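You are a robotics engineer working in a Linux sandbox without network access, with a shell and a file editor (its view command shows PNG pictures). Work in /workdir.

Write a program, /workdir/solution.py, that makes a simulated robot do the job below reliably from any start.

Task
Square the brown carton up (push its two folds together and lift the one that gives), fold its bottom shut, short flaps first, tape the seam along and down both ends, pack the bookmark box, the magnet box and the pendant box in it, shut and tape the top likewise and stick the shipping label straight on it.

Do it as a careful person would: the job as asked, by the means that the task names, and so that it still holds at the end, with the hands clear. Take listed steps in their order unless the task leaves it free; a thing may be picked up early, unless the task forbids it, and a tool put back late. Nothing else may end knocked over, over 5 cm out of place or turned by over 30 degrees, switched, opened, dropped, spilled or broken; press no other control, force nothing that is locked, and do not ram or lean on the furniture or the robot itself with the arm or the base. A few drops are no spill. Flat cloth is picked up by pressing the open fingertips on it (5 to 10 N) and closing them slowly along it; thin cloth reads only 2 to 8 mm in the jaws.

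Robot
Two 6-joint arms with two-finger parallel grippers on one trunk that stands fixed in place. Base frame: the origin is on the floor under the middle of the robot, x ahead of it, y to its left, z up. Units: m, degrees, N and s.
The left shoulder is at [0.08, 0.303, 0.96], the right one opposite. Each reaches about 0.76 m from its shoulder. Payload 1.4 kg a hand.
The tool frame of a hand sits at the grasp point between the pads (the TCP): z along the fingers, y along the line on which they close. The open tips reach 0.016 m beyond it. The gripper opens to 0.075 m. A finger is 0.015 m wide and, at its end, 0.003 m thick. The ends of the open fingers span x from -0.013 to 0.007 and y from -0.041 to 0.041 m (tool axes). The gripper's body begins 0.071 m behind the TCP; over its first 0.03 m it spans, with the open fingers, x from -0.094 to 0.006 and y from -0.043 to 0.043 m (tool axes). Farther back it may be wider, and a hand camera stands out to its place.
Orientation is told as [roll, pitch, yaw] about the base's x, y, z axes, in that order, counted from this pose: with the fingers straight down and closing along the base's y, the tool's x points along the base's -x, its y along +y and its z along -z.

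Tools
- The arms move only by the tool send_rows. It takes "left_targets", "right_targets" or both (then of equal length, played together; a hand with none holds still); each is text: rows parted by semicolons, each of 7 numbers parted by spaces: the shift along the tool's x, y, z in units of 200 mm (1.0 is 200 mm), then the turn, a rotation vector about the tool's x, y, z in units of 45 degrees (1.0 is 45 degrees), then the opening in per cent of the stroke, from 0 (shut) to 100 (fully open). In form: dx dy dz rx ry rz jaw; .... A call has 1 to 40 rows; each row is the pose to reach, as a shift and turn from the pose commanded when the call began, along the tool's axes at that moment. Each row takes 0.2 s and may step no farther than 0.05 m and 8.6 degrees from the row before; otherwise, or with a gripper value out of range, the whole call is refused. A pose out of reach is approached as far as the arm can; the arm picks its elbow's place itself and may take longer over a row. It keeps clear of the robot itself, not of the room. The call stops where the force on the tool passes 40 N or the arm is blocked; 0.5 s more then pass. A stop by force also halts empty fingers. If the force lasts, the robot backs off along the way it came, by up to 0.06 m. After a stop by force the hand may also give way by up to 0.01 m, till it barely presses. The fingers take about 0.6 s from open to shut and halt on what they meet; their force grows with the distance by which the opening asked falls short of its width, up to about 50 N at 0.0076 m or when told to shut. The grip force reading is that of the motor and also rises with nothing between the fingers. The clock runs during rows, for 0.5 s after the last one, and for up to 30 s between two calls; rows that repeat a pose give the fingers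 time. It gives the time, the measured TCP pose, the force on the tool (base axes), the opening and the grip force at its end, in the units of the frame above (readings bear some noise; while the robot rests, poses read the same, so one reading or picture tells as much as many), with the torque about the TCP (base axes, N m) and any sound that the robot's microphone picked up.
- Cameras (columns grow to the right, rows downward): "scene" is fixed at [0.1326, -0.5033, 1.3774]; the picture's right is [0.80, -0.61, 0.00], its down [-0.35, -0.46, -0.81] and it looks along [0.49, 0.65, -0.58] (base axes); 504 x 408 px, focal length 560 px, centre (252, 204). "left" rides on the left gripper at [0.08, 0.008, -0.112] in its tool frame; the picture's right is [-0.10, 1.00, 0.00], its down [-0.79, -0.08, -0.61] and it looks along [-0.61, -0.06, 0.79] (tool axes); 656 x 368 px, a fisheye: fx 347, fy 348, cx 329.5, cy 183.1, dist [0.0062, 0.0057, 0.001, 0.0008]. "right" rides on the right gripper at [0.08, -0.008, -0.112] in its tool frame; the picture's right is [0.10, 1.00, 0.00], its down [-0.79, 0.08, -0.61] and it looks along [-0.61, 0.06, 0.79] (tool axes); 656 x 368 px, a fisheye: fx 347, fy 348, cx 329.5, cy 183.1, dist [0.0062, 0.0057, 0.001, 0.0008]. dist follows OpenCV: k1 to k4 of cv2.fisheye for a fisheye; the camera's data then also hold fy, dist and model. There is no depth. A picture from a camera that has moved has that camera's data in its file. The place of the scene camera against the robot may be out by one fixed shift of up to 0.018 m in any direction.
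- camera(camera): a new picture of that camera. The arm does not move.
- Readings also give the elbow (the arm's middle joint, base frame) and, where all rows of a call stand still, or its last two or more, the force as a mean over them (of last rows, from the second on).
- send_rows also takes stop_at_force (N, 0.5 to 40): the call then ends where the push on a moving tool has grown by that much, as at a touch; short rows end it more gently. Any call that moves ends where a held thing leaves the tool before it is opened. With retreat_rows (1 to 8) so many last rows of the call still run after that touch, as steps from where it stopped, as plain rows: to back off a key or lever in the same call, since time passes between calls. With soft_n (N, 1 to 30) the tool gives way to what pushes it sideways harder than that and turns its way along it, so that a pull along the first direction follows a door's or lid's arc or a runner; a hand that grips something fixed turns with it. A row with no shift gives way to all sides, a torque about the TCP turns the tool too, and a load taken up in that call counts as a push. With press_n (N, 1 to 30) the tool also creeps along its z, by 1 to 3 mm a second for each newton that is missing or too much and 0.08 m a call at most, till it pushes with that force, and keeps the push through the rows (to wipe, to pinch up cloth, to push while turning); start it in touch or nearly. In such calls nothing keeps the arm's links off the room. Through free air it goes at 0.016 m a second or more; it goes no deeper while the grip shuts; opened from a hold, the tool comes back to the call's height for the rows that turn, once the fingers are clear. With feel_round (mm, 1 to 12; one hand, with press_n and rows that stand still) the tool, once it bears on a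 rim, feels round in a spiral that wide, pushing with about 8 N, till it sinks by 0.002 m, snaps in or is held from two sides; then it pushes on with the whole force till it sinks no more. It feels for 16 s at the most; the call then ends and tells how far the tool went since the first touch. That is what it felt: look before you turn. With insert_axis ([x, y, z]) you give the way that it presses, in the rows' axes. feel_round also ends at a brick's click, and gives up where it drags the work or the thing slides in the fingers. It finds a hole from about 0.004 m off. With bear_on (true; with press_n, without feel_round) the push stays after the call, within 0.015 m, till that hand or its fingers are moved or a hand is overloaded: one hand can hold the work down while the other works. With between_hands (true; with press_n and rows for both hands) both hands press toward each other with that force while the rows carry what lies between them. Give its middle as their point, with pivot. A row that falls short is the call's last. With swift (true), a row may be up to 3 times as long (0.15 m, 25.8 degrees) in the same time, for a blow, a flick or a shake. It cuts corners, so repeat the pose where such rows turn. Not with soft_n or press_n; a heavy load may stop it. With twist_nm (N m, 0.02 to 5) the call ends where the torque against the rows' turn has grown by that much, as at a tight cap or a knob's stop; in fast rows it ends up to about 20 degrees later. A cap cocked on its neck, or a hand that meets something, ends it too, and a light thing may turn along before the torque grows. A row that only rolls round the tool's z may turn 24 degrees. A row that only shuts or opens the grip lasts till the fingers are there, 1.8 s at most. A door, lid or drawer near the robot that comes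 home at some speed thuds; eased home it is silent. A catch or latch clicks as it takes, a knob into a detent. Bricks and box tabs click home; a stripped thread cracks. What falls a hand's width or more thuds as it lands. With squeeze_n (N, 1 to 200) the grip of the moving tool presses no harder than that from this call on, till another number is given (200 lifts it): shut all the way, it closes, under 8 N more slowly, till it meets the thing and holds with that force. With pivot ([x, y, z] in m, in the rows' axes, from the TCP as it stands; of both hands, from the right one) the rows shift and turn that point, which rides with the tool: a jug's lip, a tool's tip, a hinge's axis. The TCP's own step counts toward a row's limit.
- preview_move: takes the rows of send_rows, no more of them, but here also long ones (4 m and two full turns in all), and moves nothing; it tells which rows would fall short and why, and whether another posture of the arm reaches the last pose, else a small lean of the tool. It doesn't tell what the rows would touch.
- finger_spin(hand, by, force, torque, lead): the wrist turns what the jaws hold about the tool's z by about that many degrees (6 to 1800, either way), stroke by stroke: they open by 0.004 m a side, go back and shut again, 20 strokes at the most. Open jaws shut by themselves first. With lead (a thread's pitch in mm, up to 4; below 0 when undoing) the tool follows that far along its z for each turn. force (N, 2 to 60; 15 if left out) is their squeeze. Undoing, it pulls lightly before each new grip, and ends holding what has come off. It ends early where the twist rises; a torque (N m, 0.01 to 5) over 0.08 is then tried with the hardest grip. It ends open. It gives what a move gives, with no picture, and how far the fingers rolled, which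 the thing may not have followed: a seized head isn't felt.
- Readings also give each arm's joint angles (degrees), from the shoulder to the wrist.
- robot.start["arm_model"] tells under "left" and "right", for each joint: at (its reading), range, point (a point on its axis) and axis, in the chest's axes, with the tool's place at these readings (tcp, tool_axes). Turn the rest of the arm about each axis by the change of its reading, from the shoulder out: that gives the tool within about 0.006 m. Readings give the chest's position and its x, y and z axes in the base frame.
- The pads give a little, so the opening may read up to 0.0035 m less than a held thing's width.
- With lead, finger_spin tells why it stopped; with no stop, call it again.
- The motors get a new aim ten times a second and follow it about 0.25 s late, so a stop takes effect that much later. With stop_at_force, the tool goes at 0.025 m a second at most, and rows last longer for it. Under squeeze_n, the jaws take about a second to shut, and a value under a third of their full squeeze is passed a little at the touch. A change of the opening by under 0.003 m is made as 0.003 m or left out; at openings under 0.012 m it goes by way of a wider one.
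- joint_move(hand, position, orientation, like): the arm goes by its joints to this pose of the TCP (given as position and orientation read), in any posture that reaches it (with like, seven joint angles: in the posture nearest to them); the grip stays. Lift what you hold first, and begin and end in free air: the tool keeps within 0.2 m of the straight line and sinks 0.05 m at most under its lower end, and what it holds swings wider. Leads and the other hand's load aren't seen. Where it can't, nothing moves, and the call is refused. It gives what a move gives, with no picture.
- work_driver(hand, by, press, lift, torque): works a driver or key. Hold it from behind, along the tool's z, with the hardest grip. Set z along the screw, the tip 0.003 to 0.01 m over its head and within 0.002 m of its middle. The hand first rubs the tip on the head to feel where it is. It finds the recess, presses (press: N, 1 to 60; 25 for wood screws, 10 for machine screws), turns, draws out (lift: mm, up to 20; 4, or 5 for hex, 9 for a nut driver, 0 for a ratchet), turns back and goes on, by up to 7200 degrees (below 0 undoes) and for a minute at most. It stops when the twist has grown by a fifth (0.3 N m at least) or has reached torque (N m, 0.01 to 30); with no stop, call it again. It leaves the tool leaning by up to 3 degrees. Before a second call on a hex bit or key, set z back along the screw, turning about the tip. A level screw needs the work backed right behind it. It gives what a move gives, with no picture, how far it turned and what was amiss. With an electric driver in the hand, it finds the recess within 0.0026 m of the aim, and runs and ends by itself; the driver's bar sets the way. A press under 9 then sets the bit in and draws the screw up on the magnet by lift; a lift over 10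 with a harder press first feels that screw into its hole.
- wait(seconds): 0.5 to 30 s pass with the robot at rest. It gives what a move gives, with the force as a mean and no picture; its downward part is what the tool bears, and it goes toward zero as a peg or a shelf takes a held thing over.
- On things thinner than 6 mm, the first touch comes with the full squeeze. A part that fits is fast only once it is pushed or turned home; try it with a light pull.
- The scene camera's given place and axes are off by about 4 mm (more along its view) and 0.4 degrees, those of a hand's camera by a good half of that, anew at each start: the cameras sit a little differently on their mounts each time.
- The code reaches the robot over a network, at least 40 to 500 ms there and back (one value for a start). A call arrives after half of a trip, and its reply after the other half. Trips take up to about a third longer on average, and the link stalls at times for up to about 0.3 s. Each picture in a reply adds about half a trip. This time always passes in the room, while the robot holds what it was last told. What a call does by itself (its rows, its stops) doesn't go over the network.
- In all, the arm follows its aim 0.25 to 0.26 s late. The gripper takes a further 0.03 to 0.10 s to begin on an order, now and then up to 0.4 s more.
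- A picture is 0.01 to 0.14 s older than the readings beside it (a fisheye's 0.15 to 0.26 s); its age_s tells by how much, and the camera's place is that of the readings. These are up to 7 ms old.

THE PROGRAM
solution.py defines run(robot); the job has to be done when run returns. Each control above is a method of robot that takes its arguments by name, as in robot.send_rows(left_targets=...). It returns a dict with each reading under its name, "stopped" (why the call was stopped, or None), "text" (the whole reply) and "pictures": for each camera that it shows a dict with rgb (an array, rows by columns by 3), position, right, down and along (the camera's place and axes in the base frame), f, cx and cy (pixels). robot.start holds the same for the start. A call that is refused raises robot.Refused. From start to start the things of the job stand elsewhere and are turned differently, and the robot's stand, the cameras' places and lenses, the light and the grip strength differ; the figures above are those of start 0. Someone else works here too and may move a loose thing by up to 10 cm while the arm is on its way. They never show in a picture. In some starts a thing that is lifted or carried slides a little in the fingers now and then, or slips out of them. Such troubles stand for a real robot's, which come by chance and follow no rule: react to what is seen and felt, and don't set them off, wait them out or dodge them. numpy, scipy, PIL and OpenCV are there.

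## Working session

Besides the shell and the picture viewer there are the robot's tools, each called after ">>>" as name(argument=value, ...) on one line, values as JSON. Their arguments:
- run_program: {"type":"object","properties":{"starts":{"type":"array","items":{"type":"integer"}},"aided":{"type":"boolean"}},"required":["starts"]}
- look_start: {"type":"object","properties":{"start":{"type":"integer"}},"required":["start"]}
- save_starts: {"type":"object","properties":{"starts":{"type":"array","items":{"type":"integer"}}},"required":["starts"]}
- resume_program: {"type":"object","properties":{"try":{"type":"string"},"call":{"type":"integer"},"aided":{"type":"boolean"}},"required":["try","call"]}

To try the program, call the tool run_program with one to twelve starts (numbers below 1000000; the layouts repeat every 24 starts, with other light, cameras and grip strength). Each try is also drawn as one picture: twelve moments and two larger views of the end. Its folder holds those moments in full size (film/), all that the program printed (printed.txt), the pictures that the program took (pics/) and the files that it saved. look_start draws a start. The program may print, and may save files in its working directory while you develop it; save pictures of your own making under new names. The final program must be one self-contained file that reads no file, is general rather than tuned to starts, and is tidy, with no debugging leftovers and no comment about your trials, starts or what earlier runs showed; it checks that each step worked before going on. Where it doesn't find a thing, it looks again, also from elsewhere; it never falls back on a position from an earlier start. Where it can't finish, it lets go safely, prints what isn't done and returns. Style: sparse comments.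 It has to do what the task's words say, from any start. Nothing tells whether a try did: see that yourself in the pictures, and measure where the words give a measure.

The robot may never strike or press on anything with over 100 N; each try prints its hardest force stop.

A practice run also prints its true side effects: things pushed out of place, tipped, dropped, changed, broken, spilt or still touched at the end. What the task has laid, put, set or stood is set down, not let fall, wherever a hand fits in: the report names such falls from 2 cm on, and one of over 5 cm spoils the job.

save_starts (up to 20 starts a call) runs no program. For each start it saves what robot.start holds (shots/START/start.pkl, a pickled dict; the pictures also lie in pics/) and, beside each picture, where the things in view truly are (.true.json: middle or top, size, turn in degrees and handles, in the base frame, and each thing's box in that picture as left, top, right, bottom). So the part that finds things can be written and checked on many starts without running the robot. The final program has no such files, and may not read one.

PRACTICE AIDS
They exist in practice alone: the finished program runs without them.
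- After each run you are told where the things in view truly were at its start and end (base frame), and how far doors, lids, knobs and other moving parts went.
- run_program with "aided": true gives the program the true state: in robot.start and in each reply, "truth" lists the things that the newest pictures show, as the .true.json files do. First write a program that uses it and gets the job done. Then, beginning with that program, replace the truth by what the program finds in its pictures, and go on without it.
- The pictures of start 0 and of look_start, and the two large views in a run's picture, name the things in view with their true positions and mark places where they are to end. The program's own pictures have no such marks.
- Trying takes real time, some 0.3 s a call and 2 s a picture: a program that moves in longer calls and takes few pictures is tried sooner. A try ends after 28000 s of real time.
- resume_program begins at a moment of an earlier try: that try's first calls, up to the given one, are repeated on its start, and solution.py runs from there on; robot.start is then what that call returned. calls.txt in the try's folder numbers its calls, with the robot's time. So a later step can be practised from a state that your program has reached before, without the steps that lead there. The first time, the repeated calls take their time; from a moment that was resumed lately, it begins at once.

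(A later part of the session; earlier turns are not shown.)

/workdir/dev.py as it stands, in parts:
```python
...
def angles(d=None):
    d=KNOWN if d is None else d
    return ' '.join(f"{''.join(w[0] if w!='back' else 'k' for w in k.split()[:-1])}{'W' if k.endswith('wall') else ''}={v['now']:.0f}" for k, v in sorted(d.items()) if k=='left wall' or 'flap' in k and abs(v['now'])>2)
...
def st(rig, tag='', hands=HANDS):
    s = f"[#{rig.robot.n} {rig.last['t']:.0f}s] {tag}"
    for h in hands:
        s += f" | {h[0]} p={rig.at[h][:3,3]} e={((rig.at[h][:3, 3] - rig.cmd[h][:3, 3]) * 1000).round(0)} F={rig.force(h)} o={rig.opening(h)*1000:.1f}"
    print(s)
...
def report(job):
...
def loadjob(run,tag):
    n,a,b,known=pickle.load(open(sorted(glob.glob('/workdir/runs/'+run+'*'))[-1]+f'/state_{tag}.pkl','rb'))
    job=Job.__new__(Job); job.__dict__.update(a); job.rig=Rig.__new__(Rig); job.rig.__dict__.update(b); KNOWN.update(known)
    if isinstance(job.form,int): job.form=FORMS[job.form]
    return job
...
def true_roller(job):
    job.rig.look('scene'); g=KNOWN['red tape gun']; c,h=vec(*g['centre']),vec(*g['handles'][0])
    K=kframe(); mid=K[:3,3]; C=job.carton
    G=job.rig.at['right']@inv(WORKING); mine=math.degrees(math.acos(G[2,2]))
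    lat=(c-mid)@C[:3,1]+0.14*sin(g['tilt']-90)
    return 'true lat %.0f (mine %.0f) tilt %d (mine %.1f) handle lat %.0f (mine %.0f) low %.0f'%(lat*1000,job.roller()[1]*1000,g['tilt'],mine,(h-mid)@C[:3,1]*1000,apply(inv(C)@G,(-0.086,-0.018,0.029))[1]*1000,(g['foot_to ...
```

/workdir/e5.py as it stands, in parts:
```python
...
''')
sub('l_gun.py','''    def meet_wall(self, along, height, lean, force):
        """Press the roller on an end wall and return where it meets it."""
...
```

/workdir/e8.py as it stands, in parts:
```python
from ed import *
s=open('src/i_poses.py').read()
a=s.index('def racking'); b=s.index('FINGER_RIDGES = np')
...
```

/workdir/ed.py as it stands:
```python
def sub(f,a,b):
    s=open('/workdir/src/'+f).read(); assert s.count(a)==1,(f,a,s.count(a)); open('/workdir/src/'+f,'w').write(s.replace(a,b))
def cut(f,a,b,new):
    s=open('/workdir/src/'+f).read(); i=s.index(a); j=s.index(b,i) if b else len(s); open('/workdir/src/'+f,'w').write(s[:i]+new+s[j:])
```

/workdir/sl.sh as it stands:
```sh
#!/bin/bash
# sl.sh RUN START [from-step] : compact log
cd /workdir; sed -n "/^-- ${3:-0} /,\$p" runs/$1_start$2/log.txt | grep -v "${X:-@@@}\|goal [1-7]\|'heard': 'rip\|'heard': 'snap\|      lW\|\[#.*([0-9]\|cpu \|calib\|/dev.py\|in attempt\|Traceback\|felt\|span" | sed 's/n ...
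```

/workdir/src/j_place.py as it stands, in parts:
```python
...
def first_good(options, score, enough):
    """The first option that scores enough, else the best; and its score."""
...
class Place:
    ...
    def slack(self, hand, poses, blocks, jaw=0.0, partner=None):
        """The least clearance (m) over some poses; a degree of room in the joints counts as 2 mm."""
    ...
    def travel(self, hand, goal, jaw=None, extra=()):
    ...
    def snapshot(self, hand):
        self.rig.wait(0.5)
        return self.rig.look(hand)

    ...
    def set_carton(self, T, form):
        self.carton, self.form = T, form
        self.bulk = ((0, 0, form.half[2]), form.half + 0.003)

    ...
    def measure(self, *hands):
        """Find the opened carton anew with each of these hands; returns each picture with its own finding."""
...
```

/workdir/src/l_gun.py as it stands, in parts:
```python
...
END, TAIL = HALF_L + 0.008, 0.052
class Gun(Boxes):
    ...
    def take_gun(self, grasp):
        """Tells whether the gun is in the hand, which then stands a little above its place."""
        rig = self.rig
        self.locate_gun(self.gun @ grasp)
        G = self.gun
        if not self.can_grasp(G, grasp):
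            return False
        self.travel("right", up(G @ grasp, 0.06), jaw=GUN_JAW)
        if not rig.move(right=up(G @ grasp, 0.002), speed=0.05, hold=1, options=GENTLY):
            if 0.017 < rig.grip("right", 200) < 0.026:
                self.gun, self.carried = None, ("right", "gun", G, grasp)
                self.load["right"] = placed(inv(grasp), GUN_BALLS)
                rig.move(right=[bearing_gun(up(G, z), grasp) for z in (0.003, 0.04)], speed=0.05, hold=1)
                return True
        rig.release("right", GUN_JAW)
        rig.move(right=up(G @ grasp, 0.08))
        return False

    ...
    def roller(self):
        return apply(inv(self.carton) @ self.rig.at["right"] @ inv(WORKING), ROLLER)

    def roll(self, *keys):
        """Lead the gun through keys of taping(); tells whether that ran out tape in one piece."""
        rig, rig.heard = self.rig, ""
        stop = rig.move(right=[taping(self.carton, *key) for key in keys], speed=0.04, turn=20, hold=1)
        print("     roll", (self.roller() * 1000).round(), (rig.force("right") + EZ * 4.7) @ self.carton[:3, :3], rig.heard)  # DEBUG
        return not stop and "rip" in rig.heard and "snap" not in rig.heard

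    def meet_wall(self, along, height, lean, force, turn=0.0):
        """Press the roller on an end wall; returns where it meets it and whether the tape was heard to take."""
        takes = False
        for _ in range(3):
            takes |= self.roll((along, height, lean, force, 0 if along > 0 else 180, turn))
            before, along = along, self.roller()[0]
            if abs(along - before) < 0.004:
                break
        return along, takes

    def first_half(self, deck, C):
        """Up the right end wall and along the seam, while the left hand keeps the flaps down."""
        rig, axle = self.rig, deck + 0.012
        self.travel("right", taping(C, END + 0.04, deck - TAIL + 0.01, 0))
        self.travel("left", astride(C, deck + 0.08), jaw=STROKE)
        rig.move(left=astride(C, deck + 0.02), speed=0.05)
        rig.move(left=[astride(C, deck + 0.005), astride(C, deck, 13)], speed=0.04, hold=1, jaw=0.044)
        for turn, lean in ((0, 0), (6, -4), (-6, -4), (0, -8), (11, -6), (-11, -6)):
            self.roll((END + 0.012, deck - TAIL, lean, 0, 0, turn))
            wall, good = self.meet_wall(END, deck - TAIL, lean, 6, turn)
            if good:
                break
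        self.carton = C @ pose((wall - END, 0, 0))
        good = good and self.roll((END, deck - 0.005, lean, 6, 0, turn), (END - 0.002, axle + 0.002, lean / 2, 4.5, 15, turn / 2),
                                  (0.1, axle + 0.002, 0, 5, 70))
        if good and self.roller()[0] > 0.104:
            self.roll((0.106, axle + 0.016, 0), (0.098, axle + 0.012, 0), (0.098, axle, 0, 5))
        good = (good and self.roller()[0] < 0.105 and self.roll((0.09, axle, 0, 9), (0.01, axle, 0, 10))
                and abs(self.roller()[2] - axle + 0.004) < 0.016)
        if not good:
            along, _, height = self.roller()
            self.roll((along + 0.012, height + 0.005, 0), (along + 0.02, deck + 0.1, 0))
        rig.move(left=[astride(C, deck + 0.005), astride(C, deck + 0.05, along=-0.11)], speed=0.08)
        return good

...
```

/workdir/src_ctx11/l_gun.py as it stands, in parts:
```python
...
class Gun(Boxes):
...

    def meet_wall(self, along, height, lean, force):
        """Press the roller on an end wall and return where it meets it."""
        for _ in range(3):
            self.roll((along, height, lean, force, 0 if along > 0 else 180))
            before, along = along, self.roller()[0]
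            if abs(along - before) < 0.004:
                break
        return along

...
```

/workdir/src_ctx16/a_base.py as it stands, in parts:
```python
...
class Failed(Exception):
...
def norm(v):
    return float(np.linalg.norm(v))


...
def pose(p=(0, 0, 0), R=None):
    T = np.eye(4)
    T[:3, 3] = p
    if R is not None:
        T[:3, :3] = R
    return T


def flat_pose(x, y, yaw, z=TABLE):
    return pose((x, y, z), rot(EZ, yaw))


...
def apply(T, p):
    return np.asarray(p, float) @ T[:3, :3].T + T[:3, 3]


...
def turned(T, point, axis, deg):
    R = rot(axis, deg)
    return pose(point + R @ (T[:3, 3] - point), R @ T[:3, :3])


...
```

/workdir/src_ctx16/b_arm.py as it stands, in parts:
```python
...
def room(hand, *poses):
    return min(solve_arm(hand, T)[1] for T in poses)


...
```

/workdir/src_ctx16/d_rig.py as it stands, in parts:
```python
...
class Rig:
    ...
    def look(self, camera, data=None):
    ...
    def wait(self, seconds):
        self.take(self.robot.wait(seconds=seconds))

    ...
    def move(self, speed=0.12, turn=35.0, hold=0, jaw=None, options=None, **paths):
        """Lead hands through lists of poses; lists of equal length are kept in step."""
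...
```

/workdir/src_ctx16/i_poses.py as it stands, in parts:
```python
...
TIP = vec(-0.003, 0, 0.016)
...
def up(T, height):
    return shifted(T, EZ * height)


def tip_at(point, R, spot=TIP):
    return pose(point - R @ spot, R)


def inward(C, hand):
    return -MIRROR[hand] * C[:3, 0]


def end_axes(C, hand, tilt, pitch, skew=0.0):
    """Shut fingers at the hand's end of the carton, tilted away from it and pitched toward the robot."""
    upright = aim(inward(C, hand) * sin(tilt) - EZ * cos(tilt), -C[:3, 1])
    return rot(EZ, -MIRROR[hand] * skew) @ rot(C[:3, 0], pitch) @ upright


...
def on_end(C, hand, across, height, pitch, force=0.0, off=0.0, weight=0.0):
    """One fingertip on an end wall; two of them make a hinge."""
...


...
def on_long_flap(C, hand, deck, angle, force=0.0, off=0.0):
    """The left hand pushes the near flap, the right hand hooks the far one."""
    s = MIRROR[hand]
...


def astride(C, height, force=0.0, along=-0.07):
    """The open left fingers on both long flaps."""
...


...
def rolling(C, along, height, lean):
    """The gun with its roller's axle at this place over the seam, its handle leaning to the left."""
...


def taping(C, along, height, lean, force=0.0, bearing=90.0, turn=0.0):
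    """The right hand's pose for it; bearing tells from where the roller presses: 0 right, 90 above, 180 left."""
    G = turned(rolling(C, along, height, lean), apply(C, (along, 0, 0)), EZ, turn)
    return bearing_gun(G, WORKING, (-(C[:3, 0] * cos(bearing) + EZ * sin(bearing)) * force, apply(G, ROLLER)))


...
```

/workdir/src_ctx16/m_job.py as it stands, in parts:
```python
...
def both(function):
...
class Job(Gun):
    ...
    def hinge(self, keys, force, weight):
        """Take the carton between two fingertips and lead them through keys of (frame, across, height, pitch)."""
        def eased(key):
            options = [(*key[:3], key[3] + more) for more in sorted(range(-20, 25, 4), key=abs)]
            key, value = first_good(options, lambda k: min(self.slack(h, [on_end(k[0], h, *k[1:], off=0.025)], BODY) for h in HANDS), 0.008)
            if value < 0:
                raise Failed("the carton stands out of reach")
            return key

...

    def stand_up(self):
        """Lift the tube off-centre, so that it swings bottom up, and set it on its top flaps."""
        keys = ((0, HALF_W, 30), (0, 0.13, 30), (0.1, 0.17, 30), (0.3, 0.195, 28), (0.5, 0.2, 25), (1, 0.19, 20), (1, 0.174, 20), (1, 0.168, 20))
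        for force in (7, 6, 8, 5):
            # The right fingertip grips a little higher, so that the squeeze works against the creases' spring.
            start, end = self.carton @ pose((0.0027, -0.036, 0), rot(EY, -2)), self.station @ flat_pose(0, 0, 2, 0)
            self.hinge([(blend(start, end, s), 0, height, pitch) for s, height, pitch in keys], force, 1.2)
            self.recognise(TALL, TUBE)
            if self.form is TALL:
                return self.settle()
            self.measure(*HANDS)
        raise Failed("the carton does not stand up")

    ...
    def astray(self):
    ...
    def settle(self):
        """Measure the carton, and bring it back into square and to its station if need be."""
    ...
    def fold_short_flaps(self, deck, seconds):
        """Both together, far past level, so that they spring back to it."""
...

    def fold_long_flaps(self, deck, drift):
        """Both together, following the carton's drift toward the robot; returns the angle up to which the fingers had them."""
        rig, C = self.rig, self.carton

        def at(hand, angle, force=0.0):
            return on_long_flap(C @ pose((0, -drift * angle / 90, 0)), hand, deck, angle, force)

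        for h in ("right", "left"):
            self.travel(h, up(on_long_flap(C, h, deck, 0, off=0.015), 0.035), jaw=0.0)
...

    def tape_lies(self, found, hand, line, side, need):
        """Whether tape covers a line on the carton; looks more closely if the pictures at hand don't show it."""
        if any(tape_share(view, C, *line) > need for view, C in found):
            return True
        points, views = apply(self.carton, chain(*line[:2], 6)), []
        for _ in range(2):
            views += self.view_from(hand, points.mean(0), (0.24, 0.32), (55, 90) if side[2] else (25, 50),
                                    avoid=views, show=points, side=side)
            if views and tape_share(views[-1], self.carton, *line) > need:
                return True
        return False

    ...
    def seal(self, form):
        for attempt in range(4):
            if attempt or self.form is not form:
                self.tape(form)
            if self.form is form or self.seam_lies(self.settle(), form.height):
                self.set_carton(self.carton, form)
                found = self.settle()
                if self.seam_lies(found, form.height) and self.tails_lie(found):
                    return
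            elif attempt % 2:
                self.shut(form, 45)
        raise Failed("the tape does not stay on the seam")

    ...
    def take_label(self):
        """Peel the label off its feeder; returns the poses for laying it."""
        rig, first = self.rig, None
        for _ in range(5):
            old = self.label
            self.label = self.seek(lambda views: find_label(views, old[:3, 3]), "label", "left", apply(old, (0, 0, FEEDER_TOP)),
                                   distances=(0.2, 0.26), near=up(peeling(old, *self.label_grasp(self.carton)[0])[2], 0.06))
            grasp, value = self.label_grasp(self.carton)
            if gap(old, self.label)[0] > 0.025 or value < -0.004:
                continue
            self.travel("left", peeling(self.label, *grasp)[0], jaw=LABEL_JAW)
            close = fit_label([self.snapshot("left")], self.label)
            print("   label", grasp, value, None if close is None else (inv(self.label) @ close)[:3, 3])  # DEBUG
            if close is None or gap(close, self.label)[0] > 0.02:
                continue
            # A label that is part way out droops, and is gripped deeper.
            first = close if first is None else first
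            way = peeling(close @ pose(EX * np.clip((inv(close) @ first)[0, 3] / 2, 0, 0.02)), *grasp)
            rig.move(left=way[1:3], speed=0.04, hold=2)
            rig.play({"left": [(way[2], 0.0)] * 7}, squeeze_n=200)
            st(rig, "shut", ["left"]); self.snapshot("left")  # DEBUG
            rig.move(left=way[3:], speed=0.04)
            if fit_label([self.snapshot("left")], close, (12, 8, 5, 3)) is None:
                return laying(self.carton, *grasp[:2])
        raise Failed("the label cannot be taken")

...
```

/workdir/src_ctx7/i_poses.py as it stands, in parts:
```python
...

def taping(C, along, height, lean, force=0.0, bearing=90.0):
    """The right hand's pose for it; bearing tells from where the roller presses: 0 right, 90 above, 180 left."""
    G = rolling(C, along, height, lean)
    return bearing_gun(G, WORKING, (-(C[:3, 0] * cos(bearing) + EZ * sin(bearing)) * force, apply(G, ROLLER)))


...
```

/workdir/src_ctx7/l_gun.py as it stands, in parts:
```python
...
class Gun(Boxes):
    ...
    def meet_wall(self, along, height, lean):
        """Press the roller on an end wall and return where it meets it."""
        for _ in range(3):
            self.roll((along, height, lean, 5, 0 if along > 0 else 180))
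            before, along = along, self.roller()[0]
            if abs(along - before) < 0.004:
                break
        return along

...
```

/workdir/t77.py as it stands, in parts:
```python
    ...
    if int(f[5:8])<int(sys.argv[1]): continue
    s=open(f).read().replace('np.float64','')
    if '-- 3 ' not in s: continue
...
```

```bash
cd /workdir && X="fit" W=220 ./sl.sh 083 49 3 | head -20; python3 t77.py 60 | tail -40; cat > t82.py <<'E'
from dev import *
job=loadjob('083_start49',2)
def oe(C,hand,across,height,pitch,tilt,skew,off):
    R,n=end_axes(C,hand,tilt,pitch,skew),inward(C,hand)
    return tip_at(apply(C,(0,across,height))-n*(HALF_L+off),R)
C=flat_pose(0.389,-0.144,-125)
for h in HANDS:
  for tilt in (37,25,15):
    for skew in (3,-10,15):
        print(h,tilt,skew,[ '%4.0f/%3.0f'%(1000*job.slack(h,[oe(C,h,-0.036,HALF_W,p,tilt,skew,0.025)],BODY),room(h,oe(C,h,-0.036,HALF_W,p,tilt,skew,0.025))) for p in (-10,0,10,20,30,40,50)])
E
python3 t82.py
```

```text
-- 3 standing it bottom up 22:35:16
 pitches [30, 30, 30, 28, 25, 20, 20, 20]
 carton true-in-frame [ 13. 16. 160.] yaw -14.0 z-axis [ 0.5 -0.31 0.81] lW=118 gun -3 -1 0.5
 merit 0.53
 merit 1.31
 carton true-in-frame [ 9. -21. 79.] yaw -0.6 z-axis [0. 0. 1.] lW=88 gun -3 -1 0.5
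 File "/workdir/src/m_job.py", line 213, in stand_up
 File "/workdir/src/m_job.py", line 195, in hinge
 File "/workdir/src/m_job.py", line 192, in eased
dev.Failed: the carton stands out of reach
[#184 304s] END | l p=[0.349 0.01 0.975] e=[ 1. -1. 2.] F=[-0.3 0.8 0.8] o=0.0 | r p=[ 0.168 -0.198 0.997] e=[-1. 0. -1.] F=[ 1.1 -0.2 0.2] o=0.0
 carton true-in-frame [ 6. 5. 79.] yaw 0.5 z-axis [0. 0. 1.] lW=88 gun -3 -1 0.5
065_start27 ['92'] felt [-1.7, -3.1] liftR,L ['-3.4', '-4.1'] top -8. 2. 157. z 0.06 lW ['86', '86']
065_start28 ['92'] felt [-0.4, -2.7] liftR,L ['-2.2', '-1.5'] top -23. -31. 155. z 0.22 lW ['90', '87']
065_start31 ['93'] felt [-4.1, -3.1] liftR,L ['-0.9', '-4.7'] top 15. -66. 163. z -0.55 lW ['84', '81']
065_start32 ['93'] felt [-3.4, -4.3] liftR,L ['-4.5', '-3.9'] top 8. -28. 156. z -0.26 lW ['84', '82']
065_start33 ['92'] felt [-1.1, -3.6] liftR,L ['-2.1', '0.1'] top -41. -50. 156. z -0.33 lW ['86', '84']
065_start34 ['93'] felt [-4.2, -4.1] liftR,L ['-3.8', '-2.4'] top 8. -46. 129. z 0.94 lW ['108', '93']
065_start35 ['93'] felt [-0.7, -2.7] liftR,L ['-3.2', '-5.2'] top 6. -17. 158. z -0.13 lW ['90', '90']
065_start37 ['93'] felt [-0.9, -3.6] liftR,L ['-3.6', '-4.2'] top -32. 2. 155. z 0.13 lW ['89', '89']
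065_start38 ['92'] felt [-2.3, -3.0] liftR,L ['-0.3', '-2.6'] top -31. 15. 153. z 0.09 lW ['84', '83']
065_start39 ['93'] felt [-2.0, -4.8] liftR,L ['-3.', '-0.8'] top 28. 12. 135. z 0.92 lW ['111', '92']
068_start26 ['92'] felt [-1.8, -3.7] liftR,L ['-1.3', '0.'] top -27. 17. 157. z 0.12 lW ['85', '81', '81']
068_start27 ['92'] felt [-2.8, -2.2] liftR,L ['-0.7', '-2.7'] top 17. 6. 159. z 0.02 lW ['83', '82', '82']
068_start29 ['92'] felt [0.8, -4.9] liftR,L ['-4.4', '-3.1'] top 6. -12. 156. z 0.41 lW ['83', '76', '83']
068_start32 ['93'] felt [-3.1, -5.3] liftR,L ['-1.', '-1.6'] top 12. -8. 156. z 0.1 lW ['82', '82', '82']
068_start34 ['93'] felt [-0.6, -3.9] liftR,L ['-3.1', '-2.3'] top 4. -46. 79. z 1. lW ['92', '92', '89', '88', '88']
068_start40 ['93'] felt [0.3, -0.8] liftR,L ['-0.8', '-2.3'] top 12. -26. 153. z 0.3 lW ['89', '88', '88']
068_start41 ['93'] felt [0.7, -0.5] liftR,L ['-0.1', '-4.4'] top -15. -29. 151. z -0.01 lW ['87', '87', '87']
068_start43 ['93'] felt [-3.2, -3.9] liftR,L ['-0.7', '-1.7'] top 27. -35. 153. z 0.23 lW ['85', '84', '84']
068_start44 ['92'] felt [-4.0, -4.8] liftR,L ['-2.5', '-3.5'] top 2. -34. 162. z 0.27 lW ['84', '83', '83']
068_start45 ['93'] felt [-1.6, -2.5] liftR,L ['-3.2', '-3.7'] top -8. -15. 159. z 0.31 lW ['89', '89', '89']
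068_start47 ['93'] felt [-0.8, -0.2] liftR,L ['-2.8', '-2.9'] top -21. -21. 154. z 0. lW ['84', '83', '83']
072_start27 ['92'] felt [-1.8, -3.5] liftR,L ['-1.3', '-0.'] top 15. -8. 159. z -0.17 lW ['87', '86', '83']
072_start29 ['92'] felt [0.8, -4.7] liftR,L ['-4.2', '-2.5'] top 5. -45. 157. z -0.33 lW ['84', '83', '85']
072_start30 ['93'] felt [-3.4, -3.5] liftR,L ['1.1', '-3.6'] top 26. -42. 161. z -0.06 lW ['86', '85', '85']
072_start32 ['93'] felt [-3.4, -8.4] liftR,L ['-0.9', '-3.7'] top 9. -11. 79. z 1. lW ['93']
072_start35 ['93'] felt [-0.4, -2.8] liftR,L ['0.', '-2.9'] top 13. -4. 79. z 1. lW ['90', '90', '88', '87', '87']
072_start36 ['93'] felt [-1.8, -3.1] liftR,L ['-1.5', '-4.4'] top 5. -14. 158. z 0.02 lW ['89', '89', '89']
072_start39 ['93'] felt [-1.4, -2.3] liftR,L ['-1.5', '-4.8'] top 4. -8. 79. z 1. lW ['93']
072_start43 ['93'] felt [-3.8, -4.1] liftR,L ['-1.', '-1.5'] top 29. -46. 157. z -0. lW ['88', '88', '88']
072_start44 ['93'] felt [-3.8, -4.6] liftR,L ['-1.3', '-2.6'] top 5. -44. 161. z 0.05 lW ['84', '84', '84']
072_start45 ['93'] felt [-1.1, -2.1] liftR,L ['-3.1', '-3.3'] top -8. -30. 156. z 0.01 lW ['89', '89', '89']
072_start58 ['92'] felt [-1.5, -5.5] liftR,L ['-3.3', '-3.5'] top -2. -61. 151. z -0.2 lW ['64', '65', '65']
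083_start32 ['93'] felt [-3.4, -6.0] liftR,L ['-1.8', '-4.6'] top 2. -21. 160. z 0.17 lW ['88', '88', '88']
083_start39 ['93'] felt [-2.5, -2.2] liftR,L ['-0.3', '-5.5'] top 1. -29. 158. z -0.19 lW ['90', '92', '92']
083_start43 ['93'] felt [-3.1, -4.2] liftR,L ['-1.8', '-1.3'] top 26. -41. 159. z 0.17 lW ['91', '91', '91']
083_start48 ['93'] felt [-2.7, -3.6] liftR,L ['-3.2', '-3.9'] top 18. -44. 158. z -0.19 lW ['91', '92', '91']
083_start49 ['92'] felt [-1.0, -0.2] liftR,L ['-2.1', '-3.5'] top 13. 16. 160. z 0.81 lW ['118', '88', '88']
083_start52 ['92'] felt [0.6, -1.4] liftR,L ['-1.6', '-0.8'] top -20. -39. 155. z -0.08 lW ['90', '90', '90']
083_start53 ['92'] felt [0.6, -4.1] liftR,L ['-4.6', '-3.3'] top -2. -29. 159. z 0.07 lW ['90', '90', '90']
083_start58 ['93'] felt [-0.6, -5.9] liftR,L ['-3.5', '-2.3'] top 18. -17. 79. z 1. lW ['93', '93', '80', '80', '93', '93', '93']
left 37 3 [' -64/-32', ' -29/-14', '  37/ 27', '  44/ 46', '  49/ 48', '  52/ 47', '  53/ 46']
left 37 -10 [' -94/-47', ' -62/-31', ' -27/-14', '  37/ 27', '  44/ 44', '  48/ 40', '  50/ 36']
left 37 15 [' -32/-16', '  36/ 24', '  44/ 44', '  49/ 53', '  52/ 55', '  54/ 56', '  54/ 53']
left 25 3 [' -65/-32', ' -26/-13', '  40/ 30', '  47/ 50', '  52/ 62', '  54/ 62', '  55/ 56']
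left 25 -10 [' -86/-43', ' -49/-25', '  26/ 13', '  43/ 39', '  49/ 56', '  52/ 53', '  53/ 50']
left 25 15 [' -42/-21', '  35/ 19', '  44/ 42', '  50/ 59', '  53/ 69', '  55/ 61', '  56/ 51']
left 15 3 [' -67/-34', ' -27/-14', '  41/ 31', '  48/ 51', '  53/ 68', '  55/ 65', '  56/ 54']
left 15 -10 [' -80/-40', ' -41/-20', '  38/ 22', '  46/ 45', '  51/ 62', '  54/ 65', '  55/ 58']
left 15 15 [' -52/-26', '  21/ 11', '  44/ 38', '  50/ 56', '  54/ 71', '  56/ 62', '  56/ 52']
right 37 3 ['  29/ 26', '   9/ 16', ' -12/  4', ' -15/ -8', ' -37/-18', ' -55/-28', ' -68/-34']
right 37 -10 ['  34/ 35', '  12/ 27', '  -9/ 16', ' -23/  3', ' -19/ -9', ' -42/-21', ' -62/-31']
right 37 15 ['  27/ 14', '   7/  3', ' -13/ -6', ' -31/-15', ' -46/-23', ' -56/-28', ' -59/-29']
right 25 3 ['  49/ 33', '  29/ 24', '   7/ 12', ' -14/  1', ' -19/-10', ' -36/-18', ' -46/-23']
right 25 -10 ['  52/ 39', '  29/ 31', '   6/ 20', ' -17/  7', ' -13/ -6', ' -37/-19', ' -57/-28']
right 25 15 ['  50/ 25', '  30/ 15', '  11/  5', '  -5/ -3', ' -18/ -9', ' -26/-13', ' -28/-14']
right 15 3 ['  62/ 39', '  43/ 31', '  20/ 22', '  -2/ 11', ' -14/  2', ' -11/ -5', ' -19/-10']
right 15 -10 ['  61/ 44', '  41/ 35', '  16/ 27', '  -9/ 13', ' -23/  1', ' -21/-11', ' -39/-19']
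right 15 15 ['  62/ 34', '  48/ 27', '  28/ 18', '  10/ 11', '  -4/  5', ' -28/  2', ' -31/  1']
```

```bash
cd /workdir && python3 - <<'E'
from ed import *
cut('m_job.py','''        def eased(key):''','''    def stand_up''','''        def eased(hand, frame, across, height, pitch):
            options = [pitch + more for more in sorted(range(-40, 33, 4), key=abs)]
            pitch, value = first_good(options, lambda p: self.slack(hand, [on_end(frame, hand, across, height, p, off=0.025)], BODY), 0.008)
            if value < 0:
                raise Failed("the carton stands out of reach")
            return frame, hand, across, height, pitch

        rig, ways = self.rig, both(lambda h: [eased(h, *key) for key in keys])
        print("   pitches", [[k[4] for k in way] for way in ways.values()])  # DEBUG
        for h in HANDS:
            self.travel(h, on_end(*ways[h][0], off=0.025), jaw=0.0)
        rig.move(speed=0.04, hold=2, **both(lambda h: [on_end(*ways[h][0], off=0.002), on_end(*ways[h][0], force)]))
        st(rig, "squeezed")  # DEBUG
        if len(keys) > 6: rig.move(speed=0.06, hold=2, **both(lambda h: [on_end(*key, force, 0, weight) for key in ways[h][1:5]])); rig.look("scene"); report(self); st(rig, "top"); ways = both(lambda h: ways[h][4:])  # DEBUG
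        rig.move(speed=0.06, hold=2, **both(lambda h: [on_end(*key, force, 0, weight) for key in ways[h][1:-1]]))
        rig.move(speed=0.03, hold=1, **both(lambda h: on_end(*ways[h][-1], force / 3)))
        rig.move(speed=0.05, **both(lambda h: [on_end(*ways[h][-1], off=off) for off in (0.003, 0.03)]))

''')
E
sed -n '/^-- 10 /,$p' runs/083_start39/log.txt | grep -v "fit " | sed 's/np.float64//g; s/  */ /g; s/kb=90//; s/fb=90//; s/lb=90//; s/rb=90//' | cut -c1-150 | head -60; python3 t78.py 68 | tail -45 | cut -c1-150
```

```text
-- 10 shutting its top 22:44:03
[#420 839s] short | l p=[ 0.408 -0.042 0.809] e=[ 7. -31. 10.] F=[-1.8 -6.6 9.2] o=0.0 | r p=[ 0.405 -0.193 0.808] e=[ 4. 16. 8.] F=[-0.7 7.5 14.3] o=
  kt=2   lt=135 lW=89  rt=144
 goal 12 F [3. 3.] [14. 13.]  kt=8  ft=9  lt=81 lW=89  rt=87
 goal 25 F [2. 2.] [21. 18.]  kt=17  ft=11  lt=82 lW=89  rt=87
 goal 30 F [2.5 3.1] [23. 21.]  kt=21  ft=12  lt=82 lW=89  rt=87
 goal 30 F [3.9 4.9] [24. 23.]  kt=22  ft=13  lt=82 lW=89  rt=87
 goal 32 F [4.9 6.1] [27. 27.]  kt=26  ft=14  lt=82 lW=89  rt=87
 goal 36 F [5.6 6.8] [32. 29.]  kt=31  ft=16  lt=83 lW=89  rt=87
 goal 38 F [6.1 7.9] [35. 34.]  kt=34  ft=21  lt=84 lW=89  rt=87
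 goal 43 F [6.1 8.1] [39. 43.]  kt=38  ft=26  lt=85 lW=89  rt=87
 goal 48 F [6.2 7.4] [44. 45.]  kt=42  ft=28  lt=86 lW=89  rt=87
 goal 53 F [6.5 7.5] [50. 50.]  kt=49  ft=32  lt=86 lW=89  rt=88
 goal 62 F [6.5 7.5] [61. 58.]  kt=61  ft=36  lt=87 lW=89  rt=88
 goal 70 F [6. 7.6] [73. 67.]  kt=72  ft=32  lt=88 lW=89  rt=89
 pitches [20, 20, 20, 20, 20]
 goal 12 F [3. 3.] [20. 19.]  kt=35  ft=17  lt=84 lW=89  rt=87
 goal 31 F [2. 2.] [36. 33.]  kt=38  ft=21  lt=85 lW=89  rt=87
 goal 42 F [2. 2.] [43. 39.]  kt=44  ft=24  lt=86 lW=89  rt=87
 goal 48 F [2. 2.] [47. 42.]  kt=48  ft=27  lt=86 lW=89  rt=87
 goal 51 F [2. 2.7] [49. 44.]  kt=49  ft=29  lt=86 lW=89  rt=88
 goal 53 F [2. 3.6] [51. 48.]  kt=52  ft=29  lt=87 lW=89  rt=88
 goal 57 F [2. 4.1] [54. 52.]  kt=56  ft=30  lt=87 lW=89  rt=88
 goal 64 F [2.1 4.6] [61. 60.]  kt=64  ft=30  lt=88 lW=89  rt=88
 goal 72 F [2.2 4.9] [68. 65.]  kt=70  ft=30  lt=88 lW=89  rt=89
 pitches [20, 20, 20, 20, 20]
 goal 12 F [3. 3.] [20. 19.]  kt=37  ft=16  lt=85 lW=89  rt=87
 goal 31 F [2. 2.] [35. 34.]  kt=38  ft=20  lt=85 lW=89  rt=87
 goal 43 F [2. 2.] [43. 39.]  kt=44  ft=24  lt=86 lW=89  rt=87
 goal 48 F [2. 2.1] [47. 41.]  kt=48  ft=26  lt=86 lW=89  rt=87
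 goal 50 F [2. 3.] [49. 45.]  kt=49  ft=29  lt=86 lW=89  rt=88
 goal 54 F [2. 3.4] [52. 50.]  kt=55  ft=29  lt=87 lW=89  rt=88
 goal 62 F [2. 3.6] [59. 56.]  kt=62  ft=30  lt=88 lW=89  rt=88
 goal 68 F [2.2 4.4] [64. 62.]  kt=66  ft=30  lt=88 lW=89  rt=88
 pitches [20, 20, 20, 20, 20]
 goal 12 F [3. 3.] [21. 20.]  kt=37  ft=16  lt=84 lW=89  rt=87
 goal 32 F [2. 2.] [35. 36.]  kt=39  ft=21  lt=85 lW=89  rt=87
 goal 44 F [2. 2.] [43. 40.]  kt=45  ft=23  lt=86 lW=89  rt=87
 goal 49 F [2. 2.1] [47. 43.]  kt=49  ft=27  lt=86 lW=89  rt=87
 goal 52 F [2. 2.9] [49. 46.]  kt=51  ft=29  lt=86 lW=89  rt=88
 goal 55 F [2.2 3.6] [53. 52.]  kt=56  ft=29  lt=87 lW=89  rt=88
 goal 64 F [2. 3.6] [61. 58.]  kt=63  ft=30  lt=88 lW=89  rt=88
 goal 70 F [2.2 4.4] [66. 62.]  kt=67  ft=30  lt=88 lW=89  rt=88
 pitches [20, 20, 20, 20, 20]
 goal 12 F [3. 3.] [20. 19.]  kt=37  ft=16  lt=85 lW=89  rt=87
 goal 31 F [2. 2.] [35. 34.]  kt=38  ft=20  lt=85 lW=89  rt=87
 goal 43 F [2. 2.] [43. 40.]  kt=45  ft=24  lt=86 lW=89  rt=87
 goal 49 F [2. 2.] [47. 42.]  kt=49  ft=26  lt=86 lW=89  rt=88
 goal 51 F [2. 3.] [49. 46.]  kt=51  ft=28  lt=86 lW=89  rt=88
 goal 55 F [2. 3.4] [52. 49.]  kt=55  ft=29  lt=87 lW=89  rt=88
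 goal 58 F [2.2 4.2] [56. 54.]  kt=59  ft=28  lt=87 lW=89  rt=88
 goal 66 F [2. 4.4] [62. 61.]  kt=65  ft=29  lt=88 lW=89  rt=88
 goal 73 F [2.4 5. ] [67. 65.]  kt=69  ft=29  lt=88 lW=89  rt=89
 pitches [20, 20, 20, 20, 20]
Traceback (most recent call last):
 File "/workdir/dev.py", line 94, in devrun
 File "/workdir/src/m_job.py", line 489, in attempt
 File "/workdir/src/m_job.py", line 513, in <lambda>
 File "/workdir/src/m_job.py", line 310, in shut
dev.Failed: the flaps do not fold down
068_26 15/15 53/48 85/75 || 15/13 45/44 81/88
068_27 13/15 51/45 83/77 || 15/15 48/44 79/81
068_32 13/16 41/44 81/76 || 15/14 43/41 73/80
068_34 14/17 55/50 86/82 || 17/15 56/54 87/88
068_40 15/16 59/52 85/83 || 16/13 51/45 88/89
068_41 14/15 63/59 90/86 || 16/12 48/42 81/83
068_43 14/15 58/52 89/79
068_44 14/14 46/58 30/87
068_45 14/17 52/56 85/86
068_47 14/15 54/48 90/84 || 17/15 51/50 86/88
072_27 14/15 43/47 87/79 || 16/13 48/41 82/87
072_29 14/16 41/41 88/78 || 12/15 47/55 78/87
072_30 14/15 50/54 87/80 || 14/15 54/54 79/87
072_35 14/16 53/60 87/87 > 51/51 79/72 86/84 || 18/15 49/42 84/82
072_36 14/16 43/48 83/78 || 16/13 49/43 78/81 > 45/47 64/71 77/83
072_43 13/14 57/50 88/79
072_44 14/16 54/53 88/80 || 16/14 48/46 78/86
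072_45 14/17 48/53 87/85 || 17/9 48/39 79/80
072_58 0/0 0/0 0/0
074_58 13/16 46/51 86/82 > 50/48 78/68 85/76
083_32 13/15 49/50 86/80 || 14/14 53/58 77/84
083_39 14/16 51/47 84/76 || 17/11 42/28 72/32 > 38/21 56/30 70/30 > 38/20 55/29 66/30
083_43 13/13 43/45 88/80 || 15/14 47/45 76/83
083_48 15/17 56/51 87/90 || 15/15 50/41 89/87
083_52 14/14 58/50 89/87 || 14/13 49/50 83/86
083_53 15/15 45/46 85/80 || 15/15 45/50 77/85
083_58 14/17 50/52 88/85 || 17/13 48/47 79/82
```

```bash
cd /workdir && python3 - <<'E'
from ed import *
cut('m_job.py','''    def fold_long_flaps''','''    def tape_lies''','''    def fold_long_flaps(self, deck, holder):
        """Both together, or one while the holder pins the carton by the other; returns the angle up to which the fingers had them."""
        rig, C, hands = self.rig, self.carton, [h for h in HANDS if h != holder]

        def at(hand, angle, force=0.0):
            return on_long_flap(C @ pose((0, -0.003 * angle / 90, 0)), hand, deck, angle, force)

        for h in ("right", "left"):
            self.travel(h, up(on_long_flap(C, h, deck, 0, off=0.015), 0.035), jaw=0.0)
        rig.move(speed=0.05, **both(lambda h: [on_long_flap(C, h, deck, 0, off=off) for off in (0.015, 0.002)]))
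        marks = np.arange(-10, 105, 1.0)
        tips = [np.array([apply(at(h, a), TIP) for a in marks]) for h in hands]
        angle, peak, forces = 20.0 if holder else 0.0, 0.0, np.full(len(hands), 3.0)
        if holder:
            rig.move(speed=0.05, **both(lambda h: at(h, 25)))
            rig.move(speed=0.04, hold=2, **{holder: [at(holder, a, 2) for a in (40, 55, 70, 85)] + [at(holder, 90, 12)]})
            st(rig, "held"); rig.look("scene"); report(self)  # DEBUG
        for _ in range(26):
            goal = min(angle + (9 if 20 < angle < 50 else 12), 93)
            if rig.move(speed=0.05, hold=1, **{h: at(h, goal, force) for h, force in zip(hands, forces)}):
                break
            each = marks[[np.linalg.norm(way - apply(rig.at[h], TIP), axis=1).argmin() for h, way in zip(hands, tips)]]
            rig.look("scene"); print(f"     goal {goal:.0f} F {forces.round(1)}", each, angles())  # DEBUG
            peak, lags = max(peak, forces.mean()), goal - each - 3
            forces = np.clip(forces + 0.2 * lags + 0.12 * lags.mean(), 2, 11)
            if not holder and (forces.mean() < peak / 2 - 0.5 or angle > 55 and forces[1] > forces[0] + 2):
                angle = min(angle, 70)
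                break
            angle = each.min()
            if angle > 84:
                break
        if angle > 78:
            rig.wait(8)
        back = [a for a in (75, 60, 45) if a < angle or holder] + [min(angle, 35)]
        rig.move(speed=0.06, **both(lambda h: [at(h, a if h == holder else min(a, angle)) for a in back]
                                    + [up(on_long_flap(C, h, deck, back[-1], off=0.015), 0.04)]))
        return angle

    def shut(self, form, angle=0.0):
        """Fold the flaps of one face; the short ones are passed over once the long ones stand at an angle."""
        holder = None
        for seconds in (20, 30, 30, 30, 30, 30):
            if angle < 20:
                self.fold_short_flaps(form.height, seconds)
            C, last = self.carton, self.fold_long_flaps(form.height, holder)
            angle = max(angle, last)
            self.set_carton(C, AJAR[form])
            if last <= 78:
                self.bulk = ((0, 0, form.half[2] + 0.037), form.half + (0, 0, 0.037))
            self.measure(*HANDS)
            if last > 78 and not self.astray():
                return
            # The carton slides toward the hand whose flap gives first.
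            holder = HANDS[int((inv(C) @ self.carton)[1, 3] > 0)] if angle > 45 else None
            print("   holder", holder, (inv(C) @ self.carton)[:2, 3])  # DEBUG
            self.settle()
        raise Failed("the flaps do not fold down")

''')
sub('i_poses.py','''def taping(C, along, height, lean, force=0.0, bearing=90.0, turn=0.0):''','''def taping(C, along, height, lean, force=0.0, bearing=90.0):''')
sub('i_poses.py','''    G = turned(rolling(C, along, height, lean), apply(C, (along, 0, 0)), EZ, turn)
''','''    G = rolling(C, along, height, lean)
''')
sub('l_gun.py','lean, force, turn=0.0):','lean, force):')
sub('l_gun.py','0 if along > 0 else 180, turn))','0 if along > 0 else 180))')
cut('l_gun.py','''        for turn, lean in ((0, 0)''','''        if good and self.roller()[0] > 0.104''','''        self.snapshot("left"); self.rig.look("right"); print("    ", true_roller(self))  # DEBUG
        for across in (0, -0.016, 0.016, -0.03, 0.03):
            self.carton = C @ pose((0, across, 0))
            self.roll((END + 0.012, deck - TAIL, 0))
            wall, good = self.meet_wall(END, deck - TAIL, 0, 6)
            print("    ", true_roller(self))  # DEBUG
            if good:
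                break
        self.carton = C @ pose((wall - END, across, 0))
        good = good and self.roll((END, deck - 0.005, 0, 6, 0), (END - 0.002, axle + 0.002, 0, 4.5, 15), (0.1, axle + 0.002, 0, 5, 70))
''')
sub('l_gun.py','''        rig.move(left=astride(C, deck + 0.02), speed=0.05)
''','''        self.snapshot("left")  # DEBUG
        rig.move(left=astride(C, deck + 0.02), speed=0.05)
''')
sub('l_gun.py','''                self.gun, self.carried = None, ("right", "gun", G, grasp)
''','''                self.gun, self.carried = None, ("right", "gun", G, grasp)
                rig.look("right")  # DEBUG
''')
sub('l_gun.py','''        if not good:
            along, _, height''','''        print("    ", true_roller(self))  # DEBUG
        if not good:
            along, _, height''')
sub('m_job.py','''        for attempt in range(4):
            if attempt or self.form is not form:''','''        for attempt in range(6):
            if attempt or self.form is not form:''')
E
./go.sh 083 9 14 39
```

```text
083_start39 call 409
```

>>> resume_program(try="083_start39", call=409, aided=true)

```text
start 39: the program ran to its end; ended at 1181 s after 210 calls; force stops 0; side effects: none; picture: runs/086_start39/film.png
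truly, at the start (base frame, m): brown carton middle [0.369, -0.098, 0.742], turned -69.0 degrees; bookmark box middle [0.422, 0.183, 0.751], turned -93.0 degrees; brown carton inside top [0.327, -0.113, 0.818], turned -69.0 degrees; magnet box middle [0.28, 0.183, 0.755], turned 173.0 degrees; pendant box middle [0.547, 0.006, 0.757], turned 54.0 degrees; shipping label middle [0.525, 0.185, 0.815], turned -85.0 degrees; brown carton left bottom flap middle [0.277, -0.095, 0.748], turned to 0.0 degrees (shut 90.0, open 0.0); brown carton front bottom flap middle [0.286, -0.129, 0.742], turned to 0.0 degrees (shut 90.0, open 0.0); brown carton left wall middle [0.357, -0.065, 0.748], turned to 2.0 degrees (shut 90.0, open 0.0); brown carton left top flap middle [0.436, -0.035, 0.748], turned to 0.0 degrees (shut 90.0, open 0.0); label feeder middle [0.551, 0.188, 0.777], turned -85.0 degrees; brown carton front top flap middle [0.452, -0.066, 0.742], turned to 0.0 degrees (shut 90.0, open 0.0); brown carton back bottom flap middle [0.339, -0.269, 0.751], turned to 0.0 degrees (shut 90.0, open 0.0); brown carton back wall middle [0.422, -0.238, 0.751], turned to 178.0 degrees (shut 90.0, open 0.0); brown carton right bottom flap middle [0.355, -0.301, 0.744], turned to -0.0 degrees (shut 90.0, open 0.0); brown carton right wall middle [0.435, -0.271, 0.744], turned to 2.0 degrees (shut 90.0, open 0.0)
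truly, at the end (base frame, m): brown carton middle [0.488, -0.141, 0.792], turned -97.0 degrees; shipping label middle [0.385, -0.139, 0.845], turned 175.0 degrees; brown carton right top flap middle [0.403, -0.206, 0.839], turned to 90.0 degrees (shut 90.0, open 0.0); brown carton back top flap middle [0.374, -0.13, 0.843], turned to 90.3 degrees (shut 90.0, open 0.0); brown carton right wall middle [0.399, -0.244, 0.792], turned to 89.2 degrees (shut 90.0, open 0.0); brown carton front top flap middle [0.451, -0.137, 0.843], turned to 90.2 degrees (shut 90.0, open 0.0); brown carton back wall middle [0.336, -0.125, 0.792], turned to 90.7 degrees (shut 90.0, open 0.0); brown carton left top flap middle [0.421, -0.06, 0.839], turned to 90.0 degrees (shut 90.0, open 0.0); red tape gun middle [0.445, -0.432, 0.769], turned -4.0 degrees; label feeder middle [0.551, 0.188, 0.777], turned -85.0 degrees; brown carton left wall middle [0.425, -0.022, 0.792], turned to 89.2 degrees (shut 90.0, open 0.0)
truly, parts that move: brown carton left bottom flap turns from 90 (shut) to 0 (open) degrees: 0 at the start, 0 to 146.1 on the way, 89.7 at the end; brown carton front bottom flap turns from 90 (shut) to 0 (open) degrees: 0 at the start, 0 to 90.3 on the way, 90.2 at the end; brown carton left wall turns from 90 (shut) to 0 (open) degrees: 2 at the start, 2 to 135 on the way, 89.2 at the end; brown carton left top flap turns from 90 (shut) to 0 (open) degrees: 0 at the start, -1 to 134.7 on the way, 90 at the end; brown carton front top flap turns from 90 (shut) to 0 (open) degrees: 0 at the start, 0 to 90.3 on the way, 90.2 at the end; brown carton back bottom flap turns from 90 (shut) to 0 (open) degrees: 0 at the start, 0 to 90.3 on the way, 90 at the end; brown carton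 back wall turns from 90 (shut) to 0 (open) degrees: 178 at the start, 45 to 178 on the way, 90.7 at the end; brown carton right bottom flap turns from 90 (shut) to 0 (open) degrees: -0 at the start, -0 to 142.8 on the way, 89.7 at the end
```

```bash
cd /workdir && grep -v "fit \|heard': 'rip" runs/086_start39/log.txt | sed 's/np.float64//g; s/kb=90//; s/fb=90//; s/lb=90//; s/rb=90//; s/  */ /g' | cut -c1-150 | head -90
```

```text
-- 10 shutting its top 23:32:18
[#420 839s] short | l p=[ 0.408 -0.042 0.809] e=[ 8. -31. 10.] F=[-2. -5.9 9.8] o=0.0 | r p=[ 0.405 -0.193 0.808] e=[ 3. 16. 7.] F=[-1. 7. 13.2] o=0.0
 kt=3 lt=135 lW=89 rt=143
 goal 12 F [3. 3.] [14. 14.] kt=8 ft=10 lt=81 lW=89 rt=87
 goal 26 F [2. 2.] [21. 19.] kt=18 ft=11 lt=82 lW=89 rt=87
 goal 31 F [2.8 3.2] [24. 22.] kt=22 ft=12 lt=82 lW=89 rt=87
 goal 31 F [4.2 5. ] [25. 24.] kt=24 ft=13 lt=82 lW=89 rt=87
 goal 33 F [5.2 6.2] [28. 27.] kt=28 ft=14 lt=83 lW=89 rt=87
 goal 36 F [5.9 7.1] [32. 29.] kt=32 ft=17 lt=83 lW=89 rt=87
 goal 38 F [6.4 8.2] [35. 36.] kt=34 ft=21 lt=84 lW=89 rt=87
 goal 44 F [6.3 7.9] [39. 43.] kt=38 ft=26 lt=85 lW=89 rt=87
 goal 48 F [6.7 7.5] [44. 45.] kt=42 ft=29 lt=86 lW=89 rt=87
 goal 53 F [7. 7.6] [51. 52.] kt=51 ft=32 lt=86 lW=89 rt=88
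 goal 63 F [6.6 7. ] [62. 59.] kt=62 ft=34 lt=88 lW=89 rt=88
 goal 71 F [6.1 7.1] [74. 68.] kt=73 ft=30 lt=88 lW=89 rt=89
 holder left [-0.004 -0.027]
 pitches [[20, 20, 20, 20, 20], [20, 20, 20, 20, 20]]
 travel off right None [0.005 0.418] [-0.002 -0.001 0.005]
[#465 892s] squeezed | l p=[0.416 0.011 0.837] e=[ 2. 10. -7.] F=[2.1 5.9 1. ] o=0.0 | r p=[ 0.366 -0.227 0.837] e=[-1. -9. -5.] F=[-3.6 -6.9 2.2] o=0
[#479 916s] held | l p=[ 0.392 -0.104 0.854] e=[ 9. -22. 20.] F=[-0.9 -2.3 8.3] o=0.0 | r p=[ 0.483 -0.14 0.912] e=[ 2. -0. -0.] F=[ 2. 0.9 -0.3] o=0.
 carton true-in-frame [ 4. -12. 52.] yaw -5.4 z-axis [-0.99 0.1 0. ] kt=90 ft=15 lt=90 lW=89 rt=90 | gun 14 10 2.0
 goal 32 F [3.] [35.] kt=90 ft=24 lt=90 lW=89 rt=90
 goal 44 F [2.] [38.] kt=90 ft=26 lt=90 lW=89 rt=90
 goal 47 F [3.] [41.] kt=90 ft=28 lt=90 lW=89 rt=90
 goal 50 F [3.9] [45.] kt=90 ft=30 lt=90 lW=89 rt=90
 goal 54 F [4.6] [47.] kt=90 ft=32 lt=90 lW=89 rt=90
 goal 56 F [5.8] [51.] kt=90 ft=36 lt=90 lW=89 rt=90
 goal 63 F [6.5] [56.] kt=90 ft=40 lt=90 lW=89 rt=90
 goal 68 F [7.8] [65.] kt=90 ft=51 lt=90 lW=89 rt=90
 goal 77 F [7.8] [75.] kt=90 ft=64 lt=90 lW=89 rt=90
 goal 87 F [7.4] [86.] kt=90 ft=79 lt=90 lW=89 rt=90
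 carton true-in-frame [ 9. -2. 52.] yaw -1.9 z-axis [-0.99 0.11 0. ] kt=53 ft=46 lt=87 lW=89 rt=88 | gun 14 10 2.0
 cpu 7
== 10 done at call 509, 950 s
-- 11 taping its top 23:35:09
 steadying (0.04272727508720884, 80) [ -0.018 -0.037 -2.147 67.488 -94.368]
 true lat -0 (mine -1) tilt 91 (mine 90.0) handle lat -4 (mine -1) low 53
 roll [131. 0. 56.] [1.257 0.6 1.8 ] 
 roll [116. 2. 58.] [ 6.682 -0.778 -0.5 ] rip
 roll [116. 2. 58.] [ 7.445 -2.825 1. ] 
 true lat 5 (mine 2) tilt 92 (mine 90.6) handle lat -1 (mine 0) low 46
 roll [ 90. -8. 115.] [ 1.112 -0.113 3.5 ] rip
 roll [ 20. -4. 112.] [ 2.08 -0.94 10.9 ] rip, rip
 true lat 1 (mine -4) tilt 90 (mine 89.0) handle lat 2 (mine -0) low 104
 roll [-93. -0. 112.] [ 4.05 -0.484 6.6 ] rip, rip, riprip, rip
 !#542 {'left hand out of reach, approached as far as the arm can': 'row 9 (row 9: the arm would meet the other arm; short by 0.019 m and 2.0 degrees)
 travel off left out of reach [ 0.146 18.723] [0.036 0.061 0.128]
 !#544 {'left hand out of reach, approached as far as the arm can': 'row 5 (row 5: the arm would meet the other arm; short by 0.023 m and 3.0 degrees)
 travel off left out of reach [ 0.178 20.678] [0.009 0.031 0.175]
 !#546 {'left hand out of reach, approached as far as the arm can': 'row 11 (row 11: the arm would meet the other arm; short by 0.021 m and 2.0 degree
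 travel off left out of reach [ 0.177 20.916] [0.006 0.01 0.177]
 !#548 {'left hand out of reach, approached as far as the arm can': 'row 11 (row 11: the arm would meet the other arm; short by 0.025 m and 3.0 degree
 travel off left out of reach [ 0.183 21.741] [-0.001 0.013 0.182]
 roll [-123. -4. 93.] [ 3.444 -0.431 2.2 ] 
 roll [-119. -3. 88.] [-6.375 0.702 -1.5 ] rip
 roll [-118. -3. 56.] [-1.262 -1.805 3.2 ] rip
 roll [-136. -3. 61.] [ 4.452 -1.756 2.5 ] 
 !#558 {'heard': 'snap'}
 roll [-53. 2. 215.] [-1.936 1.653 0.9 ] snap
 taped True kt=90 ft=90 lt=90 lW=89 rt=90
 tape left 15/15 [0.375 0.584 0.567 0.347]
 tape left 15/15 [0.344 0.521 0.511 0.347]
 tape right 15/15 [0.333 0.828 0.831 0.324]
 carton true-in-frame [12. -1. 52.] yaw -2.0 z-axis [-0.99 0.12 0. ] kt=90 ft=90 lt=90 lW=89 rt=90 | gun 15 11 2.0
 cpu 4
== 11 done at call 571, 1087 s
-- 12 putting the tape gun back 23:38:29
 carton true-in-frame [12. -1. 52.] yaw -2.0 z-axis [-0.99 0.12 0. ] kt=90 ft=90 lt=90 lW=89 rt=90 | gun 12 9 1.7
 cpu 1
== 12 done at call 587, 1112 s
-- 13 sticking the label on 23:38:51
 label (-1, 0, 30, 0) 0.021109851997318088 [-0.002 -0. -0. ]
[#599 1132s] shut | l p=[0.461 0.189 0.83 ] e=[ 4. -1. 11.] F=[-1.1 -0.1 3.4] o=0.0
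 carton true-in-frame [ 5. -2. 52.] yaw -2.0 z-axis [-0.99 0.12 0. ] kt=90 ft=90 lt=90 lW=89 rt=90 | gun 12 9 1.7
 cpu 2
== 13 done at call 617, 1178 s
-- 14 clearing the hands 23:40:03
 carton true-in-frame [ 5. -2. 52.] yaw -2.0 z-axis [-0.99 0.12 0. ] kt=90 ft=90 lt=90 lW=89 rt=90 | gun 12 9 1.7
 cpu 0
== 14 done at call 619, 1181 s
```

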